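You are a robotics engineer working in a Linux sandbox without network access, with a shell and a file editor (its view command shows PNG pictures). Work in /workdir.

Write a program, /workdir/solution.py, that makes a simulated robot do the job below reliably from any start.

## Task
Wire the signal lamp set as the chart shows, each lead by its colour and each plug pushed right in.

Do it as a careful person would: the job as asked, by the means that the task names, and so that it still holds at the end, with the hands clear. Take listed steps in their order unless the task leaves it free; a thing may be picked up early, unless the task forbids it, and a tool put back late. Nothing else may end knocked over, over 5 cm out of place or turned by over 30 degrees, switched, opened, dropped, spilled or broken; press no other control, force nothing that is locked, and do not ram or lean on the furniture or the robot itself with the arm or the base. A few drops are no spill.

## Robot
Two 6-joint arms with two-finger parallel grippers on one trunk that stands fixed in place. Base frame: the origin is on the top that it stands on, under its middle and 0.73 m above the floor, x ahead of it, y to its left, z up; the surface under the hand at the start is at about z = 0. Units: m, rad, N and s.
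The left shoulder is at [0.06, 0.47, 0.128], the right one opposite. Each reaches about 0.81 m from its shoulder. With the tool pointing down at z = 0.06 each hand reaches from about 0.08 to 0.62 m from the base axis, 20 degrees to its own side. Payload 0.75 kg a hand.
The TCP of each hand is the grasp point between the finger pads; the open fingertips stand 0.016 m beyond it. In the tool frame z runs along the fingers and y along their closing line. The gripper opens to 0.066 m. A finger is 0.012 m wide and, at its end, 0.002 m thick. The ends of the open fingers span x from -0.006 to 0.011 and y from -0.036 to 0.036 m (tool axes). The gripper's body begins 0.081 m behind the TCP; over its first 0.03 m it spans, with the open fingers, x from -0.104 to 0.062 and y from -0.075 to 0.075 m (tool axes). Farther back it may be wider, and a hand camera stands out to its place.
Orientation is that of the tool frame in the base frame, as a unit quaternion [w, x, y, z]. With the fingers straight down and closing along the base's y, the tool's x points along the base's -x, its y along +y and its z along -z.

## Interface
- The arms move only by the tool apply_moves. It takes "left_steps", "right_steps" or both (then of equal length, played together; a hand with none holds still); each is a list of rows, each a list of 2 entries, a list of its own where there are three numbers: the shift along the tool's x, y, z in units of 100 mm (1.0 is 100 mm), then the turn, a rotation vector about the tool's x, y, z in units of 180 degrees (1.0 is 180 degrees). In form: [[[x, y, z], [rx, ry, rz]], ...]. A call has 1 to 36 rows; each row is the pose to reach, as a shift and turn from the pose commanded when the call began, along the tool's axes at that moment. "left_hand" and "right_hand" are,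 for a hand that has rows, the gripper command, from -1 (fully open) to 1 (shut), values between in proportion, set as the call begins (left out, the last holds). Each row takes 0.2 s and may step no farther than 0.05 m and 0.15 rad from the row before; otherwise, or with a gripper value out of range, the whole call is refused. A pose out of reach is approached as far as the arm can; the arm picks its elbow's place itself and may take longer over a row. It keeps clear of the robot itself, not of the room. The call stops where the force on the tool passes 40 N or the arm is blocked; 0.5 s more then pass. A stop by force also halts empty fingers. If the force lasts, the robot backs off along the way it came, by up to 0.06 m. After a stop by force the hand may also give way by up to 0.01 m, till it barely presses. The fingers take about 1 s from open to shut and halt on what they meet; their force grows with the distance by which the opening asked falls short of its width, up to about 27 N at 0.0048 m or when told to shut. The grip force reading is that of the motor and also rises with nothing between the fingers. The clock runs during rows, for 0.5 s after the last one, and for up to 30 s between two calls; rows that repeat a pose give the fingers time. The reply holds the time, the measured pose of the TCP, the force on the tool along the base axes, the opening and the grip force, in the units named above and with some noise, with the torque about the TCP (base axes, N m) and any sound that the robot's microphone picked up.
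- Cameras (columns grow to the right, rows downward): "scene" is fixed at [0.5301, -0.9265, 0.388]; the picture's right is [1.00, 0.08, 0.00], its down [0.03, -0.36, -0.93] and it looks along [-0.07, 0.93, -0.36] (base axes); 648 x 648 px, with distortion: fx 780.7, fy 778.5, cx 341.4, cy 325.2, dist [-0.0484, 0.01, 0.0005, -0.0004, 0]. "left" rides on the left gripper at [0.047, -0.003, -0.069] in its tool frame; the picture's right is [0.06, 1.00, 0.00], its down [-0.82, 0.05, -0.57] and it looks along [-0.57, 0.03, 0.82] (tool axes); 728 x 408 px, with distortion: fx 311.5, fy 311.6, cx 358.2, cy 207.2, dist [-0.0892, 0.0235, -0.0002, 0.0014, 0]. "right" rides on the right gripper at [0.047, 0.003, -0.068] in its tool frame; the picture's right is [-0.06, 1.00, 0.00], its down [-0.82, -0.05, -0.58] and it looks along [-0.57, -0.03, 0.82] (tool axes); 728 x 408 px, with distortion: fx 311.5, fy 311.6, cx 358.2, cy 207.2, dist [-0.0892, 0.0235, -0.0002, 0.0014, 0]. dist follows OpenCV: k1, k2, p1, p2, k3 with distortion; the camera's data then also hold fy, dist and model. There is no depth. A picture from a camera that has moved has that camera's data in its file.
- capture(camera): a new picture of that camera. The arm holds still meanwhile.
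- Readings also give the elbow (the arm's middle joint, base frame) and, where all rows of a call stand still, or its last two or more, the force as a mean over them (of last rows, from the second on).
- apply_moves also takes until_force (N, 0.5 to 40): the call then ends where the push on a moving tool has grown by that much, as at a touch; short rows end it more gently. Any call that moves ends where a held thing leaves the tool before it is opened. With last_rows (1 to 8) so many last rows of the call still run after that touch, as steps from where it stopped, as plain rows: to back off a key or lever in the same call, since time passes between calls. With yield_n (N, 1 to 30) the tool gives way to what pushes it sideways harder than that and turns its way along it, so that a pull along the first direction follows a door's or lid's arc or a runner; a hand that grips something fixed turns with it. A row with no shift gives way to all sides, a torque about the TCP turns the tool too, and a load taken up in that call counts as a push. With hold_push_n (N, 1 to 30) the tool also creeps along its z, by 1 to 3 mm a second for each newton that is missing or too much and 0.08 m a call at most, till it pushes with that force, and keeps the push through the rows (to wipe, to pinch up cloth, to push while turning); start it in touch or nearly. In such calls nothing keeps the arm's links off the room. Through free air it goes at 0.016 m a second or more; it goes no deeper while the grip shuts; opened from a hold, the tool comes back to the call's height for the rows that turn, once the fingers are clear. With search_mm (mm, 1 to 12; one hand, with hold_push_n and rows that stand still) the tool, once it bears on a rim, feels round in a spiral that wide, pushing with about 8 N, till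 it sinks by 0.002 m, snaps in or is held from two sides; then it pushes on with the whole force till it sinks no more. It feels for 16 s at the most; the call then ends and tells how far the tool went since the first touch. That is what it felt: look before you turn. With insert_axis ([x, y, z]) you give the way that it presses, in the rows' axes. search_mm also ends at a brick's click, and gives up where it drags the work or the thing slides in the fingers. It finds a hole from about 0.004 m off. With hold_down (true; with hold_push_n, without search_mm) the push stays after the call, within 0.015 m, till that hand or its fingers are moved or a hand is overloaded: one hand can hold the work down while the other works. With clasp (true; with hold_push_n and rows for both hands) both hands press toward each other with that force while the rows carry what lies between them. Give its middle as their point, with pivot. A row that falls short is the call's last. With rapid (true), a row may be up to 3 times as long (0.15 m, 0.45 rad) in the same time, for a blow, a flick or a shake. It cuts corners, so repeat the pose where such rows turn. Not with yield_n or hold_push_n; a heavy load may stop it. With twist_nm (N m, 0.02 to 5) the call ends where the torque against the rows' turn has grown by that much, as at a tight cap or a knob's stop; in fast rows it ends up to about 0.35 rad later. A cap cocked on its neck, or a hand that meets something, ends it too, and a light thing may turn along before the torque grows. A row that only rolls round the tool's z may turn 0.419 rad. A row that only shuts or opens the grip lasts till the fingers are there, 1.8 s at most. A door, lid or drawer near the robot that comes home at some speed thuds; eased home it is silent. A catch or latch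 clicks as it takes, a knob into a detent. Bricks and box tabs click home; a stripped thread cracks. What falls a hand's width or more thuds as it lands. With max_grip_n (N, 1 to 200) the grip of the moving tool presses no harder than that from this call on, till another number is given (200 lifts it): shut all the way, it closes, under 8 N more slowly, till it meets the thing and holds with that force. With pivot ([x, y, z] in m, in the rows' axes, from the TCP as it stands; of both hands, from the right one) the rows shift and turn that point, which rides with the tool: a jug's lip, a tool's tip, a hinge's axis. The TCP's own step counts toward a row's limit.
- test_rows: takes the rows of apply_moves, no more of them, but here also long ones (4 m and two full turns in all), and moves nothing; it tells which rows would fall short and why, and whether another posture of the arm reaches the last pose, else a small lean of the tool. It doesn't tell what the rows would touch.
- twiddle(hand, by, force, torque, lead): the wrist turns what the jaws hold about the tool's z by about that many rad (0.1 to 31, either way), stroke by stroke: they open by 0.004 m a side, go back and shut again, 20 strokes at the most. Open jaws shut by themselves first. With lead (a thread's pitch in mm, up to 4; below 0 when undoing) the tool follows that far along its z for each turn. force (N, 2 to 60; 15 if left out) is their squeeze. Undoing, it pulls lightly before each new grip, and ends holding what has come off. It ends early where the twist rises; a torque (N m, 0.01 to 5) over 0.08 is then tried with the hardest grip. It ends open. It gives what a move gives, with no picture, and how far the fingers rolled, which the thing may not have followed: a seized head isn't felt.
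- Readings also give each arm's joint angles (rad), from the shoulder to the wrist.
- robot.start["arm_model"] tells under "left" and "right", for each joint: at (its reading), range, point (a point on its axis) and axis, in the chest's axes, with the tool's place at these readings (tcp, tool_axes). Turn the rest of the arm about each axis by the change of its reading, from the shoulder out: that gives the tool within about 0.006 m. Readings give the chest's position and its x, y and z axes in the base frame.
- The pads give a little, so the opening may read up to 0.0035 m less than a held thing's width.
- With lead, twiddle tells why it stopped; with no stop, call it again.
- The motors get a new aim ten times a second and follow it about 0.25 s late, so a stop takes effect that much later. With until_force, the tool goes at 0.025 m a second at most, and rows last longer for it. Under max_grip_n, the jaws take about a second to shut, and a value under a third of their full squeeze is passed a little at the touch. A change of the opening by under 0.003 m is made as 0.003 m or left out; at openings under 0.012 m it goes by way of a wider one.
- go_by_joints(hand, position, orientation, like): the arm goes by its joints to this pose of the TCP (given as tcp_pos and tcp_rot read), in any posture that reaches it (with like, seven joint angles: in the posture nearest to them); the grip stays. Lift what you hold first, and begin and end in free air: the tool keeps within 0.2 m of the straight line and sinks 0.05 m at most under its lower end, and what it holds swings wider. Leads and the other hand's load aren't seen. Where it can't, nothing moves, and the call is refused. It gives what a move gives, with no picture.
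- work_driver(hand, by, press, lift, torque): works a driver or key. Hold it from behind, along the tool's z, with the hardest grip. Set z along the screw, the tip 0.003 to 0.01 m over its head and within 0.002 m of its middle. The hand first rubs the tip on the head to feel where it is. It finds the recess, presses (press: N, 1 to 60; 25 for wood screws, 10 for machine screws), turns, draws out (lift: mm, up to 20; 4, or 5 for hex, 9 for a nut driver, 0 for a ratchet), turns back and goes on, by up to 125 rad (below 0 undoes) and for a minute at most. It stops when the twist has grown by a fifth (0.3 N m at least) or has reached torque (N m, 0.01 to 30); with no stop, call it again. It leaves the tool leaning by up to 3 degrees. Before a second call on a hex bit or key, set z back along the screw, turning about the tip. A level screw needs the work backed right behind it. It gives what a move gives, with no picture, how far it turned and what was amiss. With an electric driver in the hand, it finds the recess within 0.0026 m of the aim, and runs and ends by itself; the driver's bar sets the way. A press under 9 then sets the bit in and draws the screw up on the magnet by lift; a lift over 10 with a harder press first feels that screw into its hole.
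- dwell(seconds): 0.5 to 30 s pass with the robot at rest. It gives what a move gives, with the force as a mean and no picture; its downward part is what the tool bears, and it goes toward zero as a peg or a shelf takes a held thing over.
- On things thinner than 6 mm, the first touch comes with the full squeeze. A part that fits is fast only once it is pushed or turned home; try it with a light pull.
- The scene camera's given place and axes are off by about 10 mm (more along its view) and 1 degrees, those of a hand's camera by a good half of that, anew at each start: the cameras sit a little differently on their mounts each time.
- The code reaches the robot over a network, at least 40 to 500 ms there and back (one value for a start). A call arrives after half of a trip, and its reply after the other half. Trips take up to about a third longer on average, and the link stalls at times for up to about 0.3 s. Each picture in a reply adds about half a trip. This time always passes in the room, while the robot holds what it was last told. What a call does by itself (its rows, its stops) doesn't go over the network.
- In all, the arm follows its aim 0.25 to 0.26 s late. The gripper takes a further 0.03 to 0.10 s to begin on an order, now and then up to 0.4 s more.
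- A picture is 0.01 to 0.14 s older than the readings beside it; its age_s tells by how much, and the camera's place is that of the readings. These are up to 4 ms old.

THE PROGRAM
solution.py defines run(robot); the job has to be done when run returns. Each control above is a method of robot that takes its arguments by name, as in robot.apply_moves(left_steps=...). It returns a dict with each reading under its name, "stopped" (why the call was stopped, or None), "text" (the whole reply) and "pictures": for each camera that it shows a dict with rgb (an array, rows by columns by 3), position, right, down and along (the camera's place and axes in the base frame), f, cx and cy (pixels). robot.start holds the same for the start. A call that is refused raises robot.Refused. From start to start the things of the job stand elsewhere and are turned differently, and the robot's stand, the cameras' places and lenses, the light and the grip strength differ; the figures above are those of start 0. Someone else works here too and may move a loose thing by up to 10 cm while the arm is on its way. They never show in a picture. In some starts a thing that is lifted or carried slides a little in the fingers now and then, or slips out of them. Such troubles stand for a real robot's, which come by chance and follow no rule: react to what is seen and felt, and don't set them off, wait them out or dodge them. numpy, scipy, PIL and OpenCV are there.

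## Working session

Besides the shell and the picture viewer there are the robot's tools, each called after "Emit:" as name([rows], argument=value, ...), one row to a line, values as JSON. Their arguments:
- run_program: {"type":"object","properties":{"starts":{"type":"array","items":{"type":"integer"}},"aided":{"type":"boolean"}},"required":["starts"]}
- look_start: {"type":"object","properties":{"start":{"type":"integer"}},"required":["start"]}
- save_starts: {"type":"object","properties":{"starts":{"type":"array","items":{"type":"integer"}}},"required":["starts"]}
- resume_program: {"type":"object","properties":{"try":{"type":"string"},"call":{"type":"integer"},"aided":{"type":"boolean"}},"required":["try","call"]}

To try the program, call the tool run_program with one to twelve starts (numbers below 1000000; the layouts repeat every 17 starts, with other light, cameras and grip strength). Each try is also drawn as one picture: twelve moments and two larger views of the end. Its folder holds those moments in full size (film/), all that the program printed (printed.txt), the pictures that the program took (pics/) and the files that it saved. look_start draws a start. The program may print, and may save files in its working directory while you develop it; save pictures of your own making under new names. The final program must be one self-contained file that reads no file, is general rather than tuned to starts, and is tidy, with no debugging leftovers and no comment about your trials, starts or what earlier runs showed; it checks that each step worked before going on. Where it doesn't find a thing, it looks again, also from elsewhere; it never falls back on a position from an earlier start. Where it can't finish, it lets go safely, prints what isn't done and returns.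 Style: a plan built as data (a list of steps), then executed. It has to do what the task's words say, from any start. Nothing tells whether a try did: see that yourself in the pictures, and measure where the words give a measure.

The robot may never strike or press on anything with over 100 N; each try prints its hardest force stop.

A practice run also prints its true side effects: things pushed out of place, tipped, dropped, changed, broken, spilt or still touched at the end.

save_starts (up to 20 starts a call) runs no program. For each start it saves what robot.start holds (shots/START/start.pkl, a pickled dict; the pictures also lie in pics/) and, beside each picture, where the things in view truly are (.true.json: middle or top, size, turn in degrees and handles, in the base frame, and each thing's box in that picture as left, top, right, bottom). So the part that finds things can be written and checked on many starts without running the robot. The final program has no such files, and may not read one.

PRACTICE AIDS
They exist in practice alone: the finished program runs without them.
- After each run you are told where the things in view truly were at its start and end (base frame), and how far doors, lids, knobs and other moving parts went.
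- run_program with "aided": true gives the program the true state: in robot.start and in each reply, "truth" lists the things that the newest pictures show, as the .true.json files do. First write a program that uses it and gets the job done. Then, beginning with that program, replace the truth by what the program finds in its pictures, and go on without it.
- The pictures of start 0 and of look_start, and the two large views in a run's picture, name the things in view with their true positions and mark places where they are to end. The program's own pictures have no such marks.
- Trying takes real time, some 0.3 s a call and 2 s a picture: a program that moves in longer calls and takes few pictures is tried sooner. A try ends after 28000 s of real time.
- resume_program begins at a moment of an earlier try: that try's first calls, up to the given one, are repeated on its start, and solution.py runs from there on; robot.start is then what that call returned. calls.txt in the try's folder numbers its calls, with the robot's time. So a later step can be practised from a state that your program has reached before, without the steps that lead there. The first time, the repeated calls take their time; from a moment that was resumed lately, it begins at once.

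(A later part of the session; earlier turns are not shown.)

Emit:
run_program(starts=[141,142,146,144,131,132,134,135,136,137,138,143])

```text
start 141: the program ran to its end; ended at 928 s after 461 calls; force stops 0; side effects: none; picture: runs/044_start141/film.png
truly, at the start (base frame, m): red lead middle [0.506, -0.294, 0.012]; red plug middle [0.624, -0.304, 0.015], turned 99.0 degrees; red plug middle [0.615, -0.249, 0.015], turned 98.0 degrees; yellow lead middle [0.431, 0.342, 0.012]; yellow plug middle [0.549, 0.332, 0.015], turned 99.0 degrees; yellow plug middle [0.54, 0.387, 0.015], turned 98.0 degrees; blue lead middle [0.547, -0.399, 0.012]; blue plug middle [0.665, -0.409, 0.015], turned 99.0 degrees; blue plug middle [0.656, -0.354, 0.015], turned 98.0 degrees; black lead middle [0.422, 0.23, 0.012]; black plug middle [0.54, 0.219, 0.015], turned 99.0 degrees; black plug middle [0.532, 0.274, 0.015], turned 98.0 degrees; wiring chart middle [0.211, -0.088, 0.133], turned 89.0 degrees; signal lamp set middle [0.458, -0.033, 0.049], turned 99.0 degrees; signal project board middle [0.542, -0.02, 0.005], turned 99.0 degrees
truly, at the end (base frame, m): red lead middle [0.505, 0.0, 0.062]; red plug middle [0.489, 0.096, 0.049], turned 14.0 degrees; red plug middle [0.511, -0.05, 0.049], turned 2.0 degrees; yellow lead middle [0.523, 0.061, 0.061]; yellow plug middle [0.503, -0.001, 0.049], turned -110.0 degrees; yellow plug middle [0.482, 0.144, 0.049], turned -29.0 degrees; blue lead middle [0.517, -0.074, 0.074]; blue plug middle [0.496, 0.047, 0.049], turned -57.0 degrees; blue plug middle [0.532, -0.195, 0.049], turned -20.0 degrees; black lead middle [0.505, -0.068, 0.081]; black plug middle [0.518, -0.098, 0.049], turned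 177.0 degrees; black plug middle [0.525, -0.147, 0.049], turned 122.0 degrees; wiring chart middle [0.211, -0.088, 0.133], turned 89.0 degrees; signal lamp set middle [0.458, -0.033, 0.049], turned 99.0 degrees
All plugs are in and have snapped home.
home {0, 1, 2, 3, 4, 5, 6, 7} filled 8 pics 108

start 142: the program ran to its end; ended at 944 s after 452 calls; force stops 0; side effects: none; picture: runs/044_start142/film.png
truly, at the start (base frame, m): red lead middle [0.419, -0.321, 0.012]; red plug middle [0.532, -0.357, 0.015], turned 86.0 degrees; red plug middle [0.536, -0.301, 0.015], turned 86.0 degrees; yellow lead middle [0.483, 0.316, 0.012]; yellow plug middle [0.596, 0.28, 0.015], turned 86.0 degrees; yellow plug middle [0.6, 0.336, 0.015], turned 86.0 degrees; blue lead middle [0.436, -0.432, 0.012]; blue plug middle [0.549, -0.468, 0.015], turned 86.0 degrees; blue plug middle [0.553, -0.412, 0.015], turned 86.0 degrees; black lead middle [0.451, 0.208, 0.012]; black plug middle [0.563, 0.172, 0.015], turned 86.0 degrees; black plug middle [0.567, 0.228, 0.015], turned 86.0 degrees; wiring chart middle [0.176, -0.018, 0.133], turned 90.0 degrees; signal lamp set middle [0.429, -0.056, 0.049], turned 86.0 degrees; signal project board middle [0.514, -0.062, 0.005], turned 86.0 degrees
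truly, at the end (base frame, m): red lead middle [0.505, -0.003, 0.055]; red plug middle [0.487, 0.063, 0.049], turned -123.0 degrees; red plug middle [0.477, -0.084, 0.049], turned -15.0 degrees; yellow lead middle [0.485, 0.015, 0.076]; yellow plug middle [0.48, -0.034, 0.049], turned -145.0 degrees; yellow plug middle [0.49, 0.111, 0.049], turned 6.0 degrees; blue lead middle [0.482, -0.109, 0.07]; blue plug middle [0.483, 0.014, 0.049], turned -122.0 degrees; blue plug middle [0.467, -0.23, 0.049], turned -34.0 degrees; black lead middle [0.485, -0.102, 0.065]; black plug middle [0.473, -0.132, 0.049], turned 158.0 degrees; black plug middle [0.47, -0.182, 0.049], turned 139.0 degrees; signal lamp set middle [0.428, -0.056, 0.049], turned 86.0 degrees; signal project board middle [0.513, -0.062, 0.005], turned 86.0 degrees
All plugs are in and have snapped home.
home {0, 1, 2, 3, 4, 5, 6, 7} filled 8 pics 100

start 146: the program ran to its end; ended at 1080 s after 495 calls; force stops 0; side effects: none; picture: runs/044_start146/film.png
truly, at the start (base frame, m): red lead middle [0.46, -0.314, 0.012]; red plug middle [0.575, -0.341, 0.015], turned 90.0 degrees; red plug middle [0.575, -0.285, 0.015], turned 90.0 degrees; yellow lead middle [0.476, 0.326, 0.012]; yellow plug middle [0.591, 0.299, 0.015], turned 90.0 degrees; yellow plug middle [0.591, 0.355, 0.015], turned 90.0 degrees; blue lead middle [0.486, -0.424, 0.012]; blue plug middle [0.601, -0.451, 0.015], turned 90.0 degrees; blue plug middle [0.6, -0.395, 0.015], turned 90.0 degrees; black lead middle [0.452, 0.216, 0.012]; black plug middle [0.567, 0.189, 0.015], turned 90.0 degrees; black plug middle [0.567, 0.245, 0.015], turned 90.0 degrees; wiring chart middle [0.179, -0.038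, 0.133], turned 87.0 degrees; signal lamp set middle [0.45, -0.049, 0.049], turned 90.0 degrees; signal project board middle [0.535, -0.049, 0.005], turned 90.0 degrees
truly, at the end (base frame, m): red lead middle [0.503, -0.024, 0.062]; red plug middle [0.499, 0.074, 0.049], turned -131.0 degrees; red plug middle [0.499, -0.074, 0.049], turned -26.0 degrees; yellow lead middle [0.531, 0.032, 0.06]; yellow plug middle [0.499, -0.024, 0.049], turned -137.0 degrees; yellow plug middle [0.498, 0.122, 0.049], turned -34.0 degrees; blue lead middle [0.497, -0.091, 0.074]; blue plug middle [0.499, 0.024, 0.049], turned -80.0 degrees; blue plug middle [0.5, -0.22, 0.049], turned -31.0 degrees; black lead middle [0.487, -0.092, 0.08]; black plug middle [0.499, -0.122, 0.049], turned 163.0 degrees; black plug middle [0.5, -0.172, 0.049], turned 113.0 degrees; signal lamp set middle [0.449, -0.049, 0.049], turned 90.0 degrees; signal project board middle [0.534, -0.049, 0.005], turned 90.0 degrees
142 Trying to push the red plug in KEY IN right in: the plug did not snap home
416 Trying to push the blue plug in LAMP IN right in: the plug did not snap home
All plugs are in and have snapped home.
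home {0, 1, 2, 3, 4, 5, 6, 7} filled 8 pics 100

start 144: the program ran to its end; ended at 1067 s after 487 calls; force stops 0; side effects: none; picture: runs/044_start144/film.png
truly, at the start (base frame, m): red lead middle [0.375, -0.273, 0.012]; red plug middle [0.481, -0.324, 0.015], turned 78.0 degrees; red plug middle [0.493, -0.269, 0.015], turned 78.0 degrees; yellow lead middle [0.527, 0.349, 0.012]; yellow plug middle [0.634, 0.298, 0.015], turned 78.0 degrees; yellow plug middle [0.645, 0.353, 0.015], turned 78.0 degrees; blue lead middle [0.376, -0.385, 0.012]; blue plug middle [0.483, -0.437, 0.015], turned 78.0 degrees; blue plug middle [0.494, -0.382, 0.015], turned 78.0 degrees; black lead middle [0.48, 0.247, 0.012]; black plug middle [0.586, 0.196, 0.015], turned 78.0 degrees; black plug middle [0.598, 0.25, 0.015], turned 78.0 degrees; wiring chart middle [0.178, 0.059, 0.133], turned 79.0 degrees; signal lamp set middle [0.421, -0.012, 0.049], turned 78.0 degrees; signal project board middle [0.504, -0.029, 0.005], turned 78.0 degrees
truly, at the end (base frame, m): red lead middle [0.503, 0.038, 0.053]; red plug middle [0.496, 0.098, 0.049], turned 178.0 degrees; red plug middle [0.465, -0.047, 0.049], turned -34.0 degrees; yellow lead middle [0.497, 0.061, 0.075]; yellow plug middle [0.475, 0.002, 0.049], turned -152.0 degrees; yellow plug middle [0.506, 0.145, 0.049], turned -50.0 degrees; blue lead middle [0.47, -0.061, 0.073]; blue plug middle [0.486, 0.049, 0.049], turned -117.0 degrees; blue plug middle [0.435, -0.189, 0.049], turned -41.0 degrees; black lead middle [0.47, -0.064, 0.068]; black plug middle [0.455, -0.094, 0.049], turned 148.0 degrees; black plug middle [0.445, -0.142, 0.049], turned 131.0 degrees
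All plugs are in and have snapped home.
home {0, 1, 2, 3, 4, 5, 6, 7} filled 8 pics 106

start 131: the program ran to its end; ended at 882 s after 446 calls; force stops 0; side effects: none; picture: runs/044_start131/film.png
truly, at the start (base frame, m): red lead middle [0.389, -0.29, 0.012]; red plug middle [0.499, -0.334, 0.015], turned 82.0 degrees; red plug middle [0.506, -0.279, 0.015], turned 82.0 degrees; yellow lead middle [0.497, 0.341, 0.012]; yellow plug middle [0.607, 0.297, 0.015], turned 82.0 degrees; yellow plug middle [0.615, 0.352, 0.015], turned 82.0 degrees; blue lead middle [0.398, -0.403, 0.012]; blue plug middle [0.508, -0.447, 0.015], turned 82.0 degrees; blue plug middle [0.516, -0.391, 0.015], turned 82.0 degrees; black lead middle [0.457, 0.235, 0.012]; black plug middle [0.567, 0.191, 0.015], turned 82.0 degrees; black plug middle [0.575, 0.247, 0.015], turned 82.0 degrees; wiring chart middle [0.188, 0.08, 0.133], turned 79.0 degrees; signal lamp set middle [0.417, -0.027, 0.049], turned 82.0 degrees; signal project board middle [0.501, -0.039, 0.005], turned 82.0 degrees
truly, at the end (base frame, m): red lead middle [0.5, 0.031, 0.055]; red plug middle [0.484, 0.088, 0.049], turned -137.0 degrees; red plug middle [0.463, -0.058, 0.049], turned -27.0 degrees; yellow lead middle [0.508, 0.039, 0.06]; yellow plug middle [0.47, -0.009, 0.049], turned -150.0 degrees; yellow plug middle [0.49, 0.136, 0.049], turned -45.0 degrees; blue lead middle [0.477, -0.083, 0.061]; blue plug middle [0.477, 0.038, 0.049], turned -117.0 degrees; blue plug middle [0.443, -0.203, 0.049], turned -38.0 degrees; black lead middle [0.468, -0.074, 0.073]; black plug middle [0.456, -0.106, 0.049], turned 139.0 degrees; black plug middle [0.449, -0.155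, 0.049], turned 105.0 degrees; wiring chart middle [0.188, 0.08, 0.133], turned 79.0 degrees; signal lamp set middle [0.417, -0.027, 0.049], turned 82.0 degrees; signal project board middle [0.501, -0.039, 0.005], turned 82.0 degrees
All plugs are in and have snapped home.
home {0, 1, 2, 3, 4, 5, 6, 7} filled 8 pics 101

start 132: the program ran to its end; ended at 900 s after 435 calls; force stops 0; side effects: none; picture: runs/044_start132/film.png
truly, at the start (base frame, m): red lead middle [0.474, -0.243, 0.012]; red plug middle [0.59, -0.261, 0.015], turned 95.0 degrees; red plug middle [0.586, -0.205, 0.015], turned 95.0 degrees; yellow lead middle [0.438, 0.396, 0.012]; yellow plug middle [0.555, 0.378, 0.015], turned 95.0 degrees; yellow plug middle [0.55, 0.434, 0.015], turned 95.0 degrees; blue lead middle [0.508, -0.35, 0.012]; blue plug middle [0.625, -0.368, 0.015], turned 95.0 degrees; blue plug middle [0.62, -0.313, 0.015], turned 95.0 degrees; black lead middle [0.423, 0.285, 0.012]; black plug middle [0.54, 0.267, 0.015], turned 95.0 degrees; black plug middle [0.535, 0.322, 0.015], turned 95.0 degrees; signal lamp set middle [0.442, 0.02, 0.049], turned 95.0 degrees; wiring chart middle [0.173, -0.033, 0.133], turned 98.0 degrees; signal project board middle [0.527, 0.028, 0.005], turned 95.0 degrees
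truly, at the end (base frame, m): red lead middle [0.487, 0.048, 0.062]; red plug middle [0.481, 0.147, 0.049], turned 10.0 degrees; red plug middle [0.494, 0.0, 0.049], turned -14.0 degrees; yellow lead middle [0.518, 0.109, 0.06]; yellow plug middle [0.49, 0.049, 0.049], turned -133.0 degrees; yellow plug middle [0.477, 0.195, 0.049], turned -5.0 degrees; blue lead middle [0.513, -0.028, 0.06]; blue plug middle [0.486, 0.097, 0.049], turned -103.0 degrees; blue plug middle [0.507, -0.146, 0.049], turned -22.0 degrees; black lead middle [0.487, -0.015, 0.082]; black plug middle [0.498, -0.048, 0.049], turned 154.0 degrees; black plug middle [0.502, -0.098, 0.049], turned 121.0 degrees; signal lamp set middle [0.442, 0.02, 0.049], turned 95.0 degrees
All plugs are in and have snapped home.
home {0, 1, 2, 3, 4, 5, 6, 7} filled 8 pics 99

start 134: the program ran to its end; ended at 959 s after 417 calls; force stops 0; side effects: none; picture: runs/044_start134/film.png
truly, at the start (base frame, m): red lead middle [0.417, -0.329, 0.012]; red plug middle [0.531, -0.359, 0.015], turned 89.0 degrees; red plug middle [0.532, -0.304, 0.015], turned 89.0 degrees; yellow lead middle [0.453, 0.311, 0.012]; yellow plug middle [0.567, 0.28, 0.015], turned 89.0 degrees; yellow plug middle [0.568, 0.336, 0.015], turned 89.0 degrees; blue lead middle [0.438, -0.439, 0.012]; blue plug middle [0.553, -0.47, 0.015], turned 89.0 degrees; blue plug middle [0.554, -0.414, 0.015], turned 89.0 degrees; black lead middle [0.425, 0.201, 0.012]; black plug middle [0.539, 0.17, 0.015], turned 89.0 degrees; black plug middle [0.541, 0.226, 0.015], turned 89.0 degrees; wiring chart middle [0.17, 0.049, 0.133], turned 91.0 degrees; signal lamp set middle [0.415, -0.063, 0.049], turned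 89.0 degrees; signal project board middle [0.5, -0.066, 0.005], turned 89.0 degrees
truly, at the end (base frame, m): red lead middle [0.422, 0.01, 0.074]; red plug middle [0.468, 0.058, 0.049], turned -132.0 degrees; red plug middle [0.464, -0.09, 0.049], turned -12.0 degrees; yellow lead middle [0.478, 0.021, 0.08]; yellow plug middle [0.465, -0.04, 0.049], turned -142.0 degrees; yellow plug middle [0.469, 0.106, 0.049], turned -81.0 degrees; blue lead middle [0.466, -0.093, 0.065]; blue plug middle [0.466, 0.008, 0.049], turned 124.0 degrees; blue plug middle [0.46, -0.235, 0.049], turned -25.0 degrees; black lead middle [0.452, -0.107, 0.08]; black plug middle [0.462, -0.138, 0.049], turned 163.0 degrees; black plug middle [0.461, -0.188, 0.049], turned 109.0 degrees; signal lamp set middle [0.414, -0.063, 0.049], turned 89.0 degrees; signal project board middle [0.499, -0.066, 0.005], turned 89.0 degrees
All plugs are in and have snapped home.
home {0, 1, 2, 3, 4, 5, 6, 7} filled 8 pics 96

start 135: the program ran to its end; ended at 982 s after 435 calls; force stops 0; side effects: none; picture: runs/044_start135/film.png
truly, at the start (base frame, m): red lead middle [0.431, -0.283, 0.012]; red plug middle [0.547, -0.303, 0.015], turned 94.0 degrees; red plug middle [0.543, -0.247, 0.015], turned 94.0 degrees; yellow lead middle [0.405, 0.357, 0.012]; yellow plug middle [0.522, 0.337, 0.015], turned 94.0 degrees; yellow plug middle [0.518, 0.393, 0.015], turned 94.0 degrees; blue lead middle [0.463, -0.391, 0.012]; blue plug middle [0.58, -0.411, 0.015], turned 94.0 degrees; blue plug middle [0.576, -0.355, 0.015], turned 94.0 degrees; black lead middle [0.388, 0.245, 0.012]; black plug middle [0.505, 0.225, 0.015], turned 94.0 degrees; black plug middle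 [0.501, 0.281, 0.015], turned 94.0 degrees; wiring chart middle [0.18, 0.005, 0.133], turned 95.0 degrees; signal lamp set middle [0.403, -0.019, 0.049], turned 94.0 degrees; signal project board middle [0.488, -0.013, 0.005], turned 94.0 degrees
truly, at the end (base frame, m): red lead middle [0.467, 0.049, 0.052]; red plug middle [0.444, 0.107, 0.049], turned -120.0 degrees; red plug middle [0.454, -0.041, 0.049], turned -20.0 degrees; yellow lead middle [0.476, 0.069, 0.061]; yellow plug middle [0.451, 0.009, 0.049], turned -132.0 degrees; yellow plug middle [0.441, 0.155, 0.049], turned -29.0 degrees; blue lead middle [0.458, -0.057, 0.076]; blue plug middle [0.447, 0.057, 0.049], turned -106.0 degrees; blue plug middle [0.465, -0.186, 0.049], turned -26.0 degrees; black lead middle [0.44, -0.059, 0.087]; black plug middle [0.458, -0.089, 0.049], turned 178.0 degrees; black plug middle [0.461, -0.138, 0.049], turned 155.0 degrees; signal lamp set middle [0.403, -0.019, 0.049], turned 94.0 degrees
All plugs are in and have snapped home.
home {0, 1, 2, 3, 4, 5, 6, 7} filled 8 pics 99

start 136: the program ran to its end; ended at 896 s after 430 calls; force stops 0; side effects: none; picture: runs/044_start136/film.png
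truly, at the start (base frame, m): red lead middle [0.368, -0.309, 0.012]; red plug middle [0.477, -0.355, 0.015], turned 81.0 degrees; red plug middle [0.486, -0.3, 0.015], turned 81.0 degrees; yellow lead middle [0.492, 0.32, 0.012]; yellow plug middle [0.601, 0.273, 0.015], turned 81.0 degrees; yellow plug middle [0.61, 0.329, 0.015], turned 81.0 degrees; blue lead middle [0.375, -0.421, 0.012]; blue plug middle [0.484, -0.468, 0.015], turned 81.0 degrees; blue plug middle [0.493, -0.412, 0.015], turned 81.0 degrees; black lead middle [0.449, 0.215, 0.012]; black plug middle [0.558, 0.169, 0.015], turned 81.0 degrees; black plug middle [0.567, 0.224, 0.015], turned 81.0 degrees; signal lamp set middle [0.403, -0.046, 0.049], turned 81.0 degrees; wiring chart middle [0.16, -0.028, 0.133], turned 81.0 degrees; signal project board middle [0.487, -0.06, 0.005], turned 81.0 degrees
truly, at the end (base frame, m): red lead middle [0.479, 0.008, 0.054]; red plug middle [0.471, 0.068, 0.049], turned -137.0 degrees; red plug middle [0.447, -0.078, 0.049], turned -29.0 degrees; yellow lead middle [0.484, 0.019, 0.077]; yellow plug middle [0.455, -0.029, 0.049], turned -150.0 degrees; yellow plug middle [0.479, 0.115, 0.049], turned -33.0 degrees; blue lead middle [0.451, -0.079, 0.074]; blue plug middle [0.463, 0.018, 0.049], turned 112.0 degrees; blue plug middle [0.424, -0.223, 0.049], turned -41.0 degrees; black lead middle [0.451, -0.097, 0.072]; black plug middle [0.44, -0.126, 0.049], turned 140.0 degrees; black plug middle [0.432, -0.175, 0.049], turned 144.0 degrees; signal lamp set middle [0.402, -0.046, 0.049], turned 81.0 degrees; signal project board middle [0.486, -0.06, 0.005], turned 81.0 degrees
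All plugs are in and have snapped home.
home {0, 1, 2, 3, 4, 5, 6, 7} filled 8 pics 98

start 137: the program ran to its end; ended at 915 s after 439 calls; force stops 0; side effects: none; picture: runs/044_start137/film.png
truly, at the start (base frame, m): red lead middle [0.382, -0.283, 0.012]; red plug middle [0.493, -0.322, 0.015], turned 84.0 degrees; red plug middle [0.499, -0.267, 0.015], turned 84.0 degrees; yellow lead middle [0.468, 0.352, 0.012]; yellow plug middle [0.579, 0.312, 0.015], turned 84.0 degrees; yellow plug middle [0.585, 0.368, 0.015], turned 84.0 degrees; blue lead middle [0.395, -0.395, 0.012]; blue plug middle [0.507, -0.434, 0.015], turned 84.0 degrees; blue plug middle [0.512, -0.379, 0.015], turned 84.0 degrees; black lead middle [0.432, 0.245, 0.012]; black plug middle [0.543, 0.205, 0.015], turned 84.0 degrees; black plug middle [0.549, 0.261, 0.015], turned 84.0 degrees; wiring chart middle [0.158, -0.084, 0.133], turned 86.0 degrees; signal lamp set middle [0.401, -0.018, 0.049], turned 84.0 degrees; signal project board middle [0.485, -0.027, 0.005], turned 84.0 degrees
truly, at the end (base frame, m): red lead middle [0.448, 0.016, 0.063]; red plug middle [0.463, 0.099, 0.049], turned -135.0 degrees; red plug middle [0.447, -0.049, 0.049], turned -29.0 degrees; yellow lead middle [0.487, 0.052, 0.059]; yellow plug middle [0.452, 0.001, 0.049], turned -144.0 degrees; yellow plug middle [0.468, 0.146, 0.049], turned -39.0 degrees; blue lead middle [0.452, -0.062, 0.072]; blue plug middle [0.457, 0.049, 0.049], turned -115.0 degrees; blue plug middle [0.432, -0.194, 0.049], turned -33.0 degrees; black lead middle [0.451, -0.068, 0.07]; black plug middle [0.442, -0.096, 0.049], turned 154.0 degrees; black plug middle [0.437, -0.146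, 0.049], turned 145.0 degrees; signal lamp set middle [0.4, -0.018, 0.049], turned 84.0 degrees; wiring chart middle [0.158, -0.084, 0.133], turned 86.0 degrees; signal project board middle [0.485, -0.027, 0.005], turned 84.0 degrees
All plugs are in and have snapped home.
home {0, 1, 2, 3, 4, 5, 6, 7} filled 8 pics 98

start 138: the program ran to its end; ended at 1414 s after 532 calls; force stops 0; side effects: none; picture: runs/044_start138/film.png
truly, at the start (base frame, m): red lead middle [0.436, -0.154, 0.012]; red plug middle [0.554, -0.168, 0.015], turned 97.0 degrees; red plug middle [0.547, -0.113, 0.015], turned 96.0 degrees; yellow lead middle [0.384, 0.485, 0.012]; yellow plug middle [0.501, 0.47, 0.015], turned 96.0 degrees; yellow plug middle [0.495, 0.525, 0.015], turned 96.0 degrees; blue lead middle [0.473, -0.26, 0.012]; blue plug middle [0.591, -0.275, 0.015], turned 96.0 degrees; blue plug middle [0.585, -0.219, 0.015], turned 96.0 degrees; black lead middle [0.372, 0.373, 0.012]; black plug middle [0.489, 0.358, 0.015], turned 96.0 degrees; black plug middle [0.483, 0.413, 0.015], turned 96.0 degrees; wiring chart middle [0.156, 0.149, 0.133], turned 92.0 degrees; signal lamp set middle [0.398, 0.109, 0.049], turned 96.0 degrees; signal project board middle [0.482, 0.118, 0.005], turned 96.0 degrees
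truly, at the end (base frame, m): red lead middle [0.451, 0.138, 0.062]; red plug middle [0.433, 0.237, 0.049], turned 28.0 degrees; red plug middle [0.45, 0.09, 0.049], turned -7.0 degrees; yellow lead middle [0.472, 0.194, 0.057]; yellow plug middle [0.444, 0.139, 0.049], turned -157.0 degrees; yellow plug middle [0.428, 0.284, 0.049], turned -7.0 degrees; blue lead middle [0.464, 0.071, 0.061]; blue plug middle [0.439, 0.187, 0.049], turned -146.0 degrees; blue plug middle [0.467, -0.056, 0.049], turned -26.0 degrees; black lead middle [0.439, 0.069, 0.081]; black plug middle [0.456, 0.042, 0.049], turned 168.0 degrees; black plug middle [0.461, -0.008, 0.049], turned 110.0 degrees; signal lamp set middle [0.398, 0.109, 0.049], turned 96.0 degrees; signal project board middle [0.482, 0.118, 0.005], turned 96.0 degrees; wiring chart middle [0.156, 0.149, 0.133], turned 92.0 degrees
37 Trying to find the set and read the chart: the chart could not be read
72 Trying to find the set and read the chart: the chart could not be read
All plugs are in and have snapped home.
home {0, 1, 2, 3, 4, 5, 6, 7} filled 8 pics 132

start 143: the program ran to its end; ended at 399 s after 109 calls; force stops 0; side effects: none; picture: runs/044_start143/film.png
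truly, at the start (base frame, m): red lead middle [0.477, -0.214, 0.012]; red plug middle [0.595, -0.222, 0.015], turned 100.0 degrees; red plug middle [0.585, -0.167, 0.015], turned 100.0 degrees; yellow lead middle [0.388, 0.42, 0.012]; yellow plug middle [0.506, 0.412, 0.015], turned 100.0 degrees; yellow plug middle [0.497, 0.467, 0.015], turned 100.0 degrees; blue lead middle [0.52, -0.318, 0.012]; blue plug middle [0.638, -0.327, 0.015], turned 100.0 degrees; blue plug middle [0.628, -0.272, 0.015], turned 100.0 degrees; black lead middle [0.382, 0.307, 0.012]; black plug middle [0.5, 0.299, 0.015], turned 100.0 degrees; black plug middle [0.491, 0.354, 0.015], turned 100.0 degrees; wiring chart middle [0.164, 0.09, 0.133], turned 102.0 degrees; signal lamp set middle [0.423, 0.046, 0.049], turned 100.0 degrees; signal project board middle [0.507, 0.06, 0.005], turned 100.0 degrees
truly, at the end (base frame, m): red lead middle [0.477, -0.214, 0.012]; red plug middle [0.595, -0.222, 0.015], turned 100.0 degrees; red plug middle [0.585, -0.167, 0.015], turned 100.0 degrees; yellow lead middle [0.388, 0.42, 0.012]; yellow plug middle [0.506, 0.412, 0.015], turned 100.0 degrees; yellow plug middle [0.497, 0.467, 0.015], turned 100.0 degrees; blue lead middle [0.52, -0.318, 0.012]; blue plug middle [0.638, -0.327, 0.015], turned 100.0 degrees; blue plug middle [0.628, -0.272, 0.015], turned 100.0 degrees; black lead middle [0.382, 0.307, 0.012]; black plug middle [0.5, 0.299, 0.015], turned 100.0 degrees; black plug middle [0.491, 0.354, 0.015], turned 100.0 degrees; signal lamp set middle [0.423, 0.046, 0.049], turned 100.0 degrees; signal project board middle [0.507, 0.06, 0.005], turned 100.0 degrees; wiring chart middle [0.164, 0.09, 0.133], turned 102.0 degrees
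37 Trying to find the set and read the chart: the chart could not be read
72 Trying to find the set and read the chart: the chart could not be read
107 Trying to find the set and read the chart: the chart could not be read
NOT DONE: find the set and read the chart
NOT DONE: the set is not fully wired
home set() filled 0 pics 41
```

```bash
cd /workdir && cp -r src snap/src044 && wc -l src/*.py
```

```text
  269 src/a_base.py
  220 src/b_see.py
  281 src/c_plug.py
  186 src/d_hand.py
  127 src/e_bench.py
  757 src/f_job.py
  108 src/x_log.py
   16 src/x_main.py
 1964 total
```

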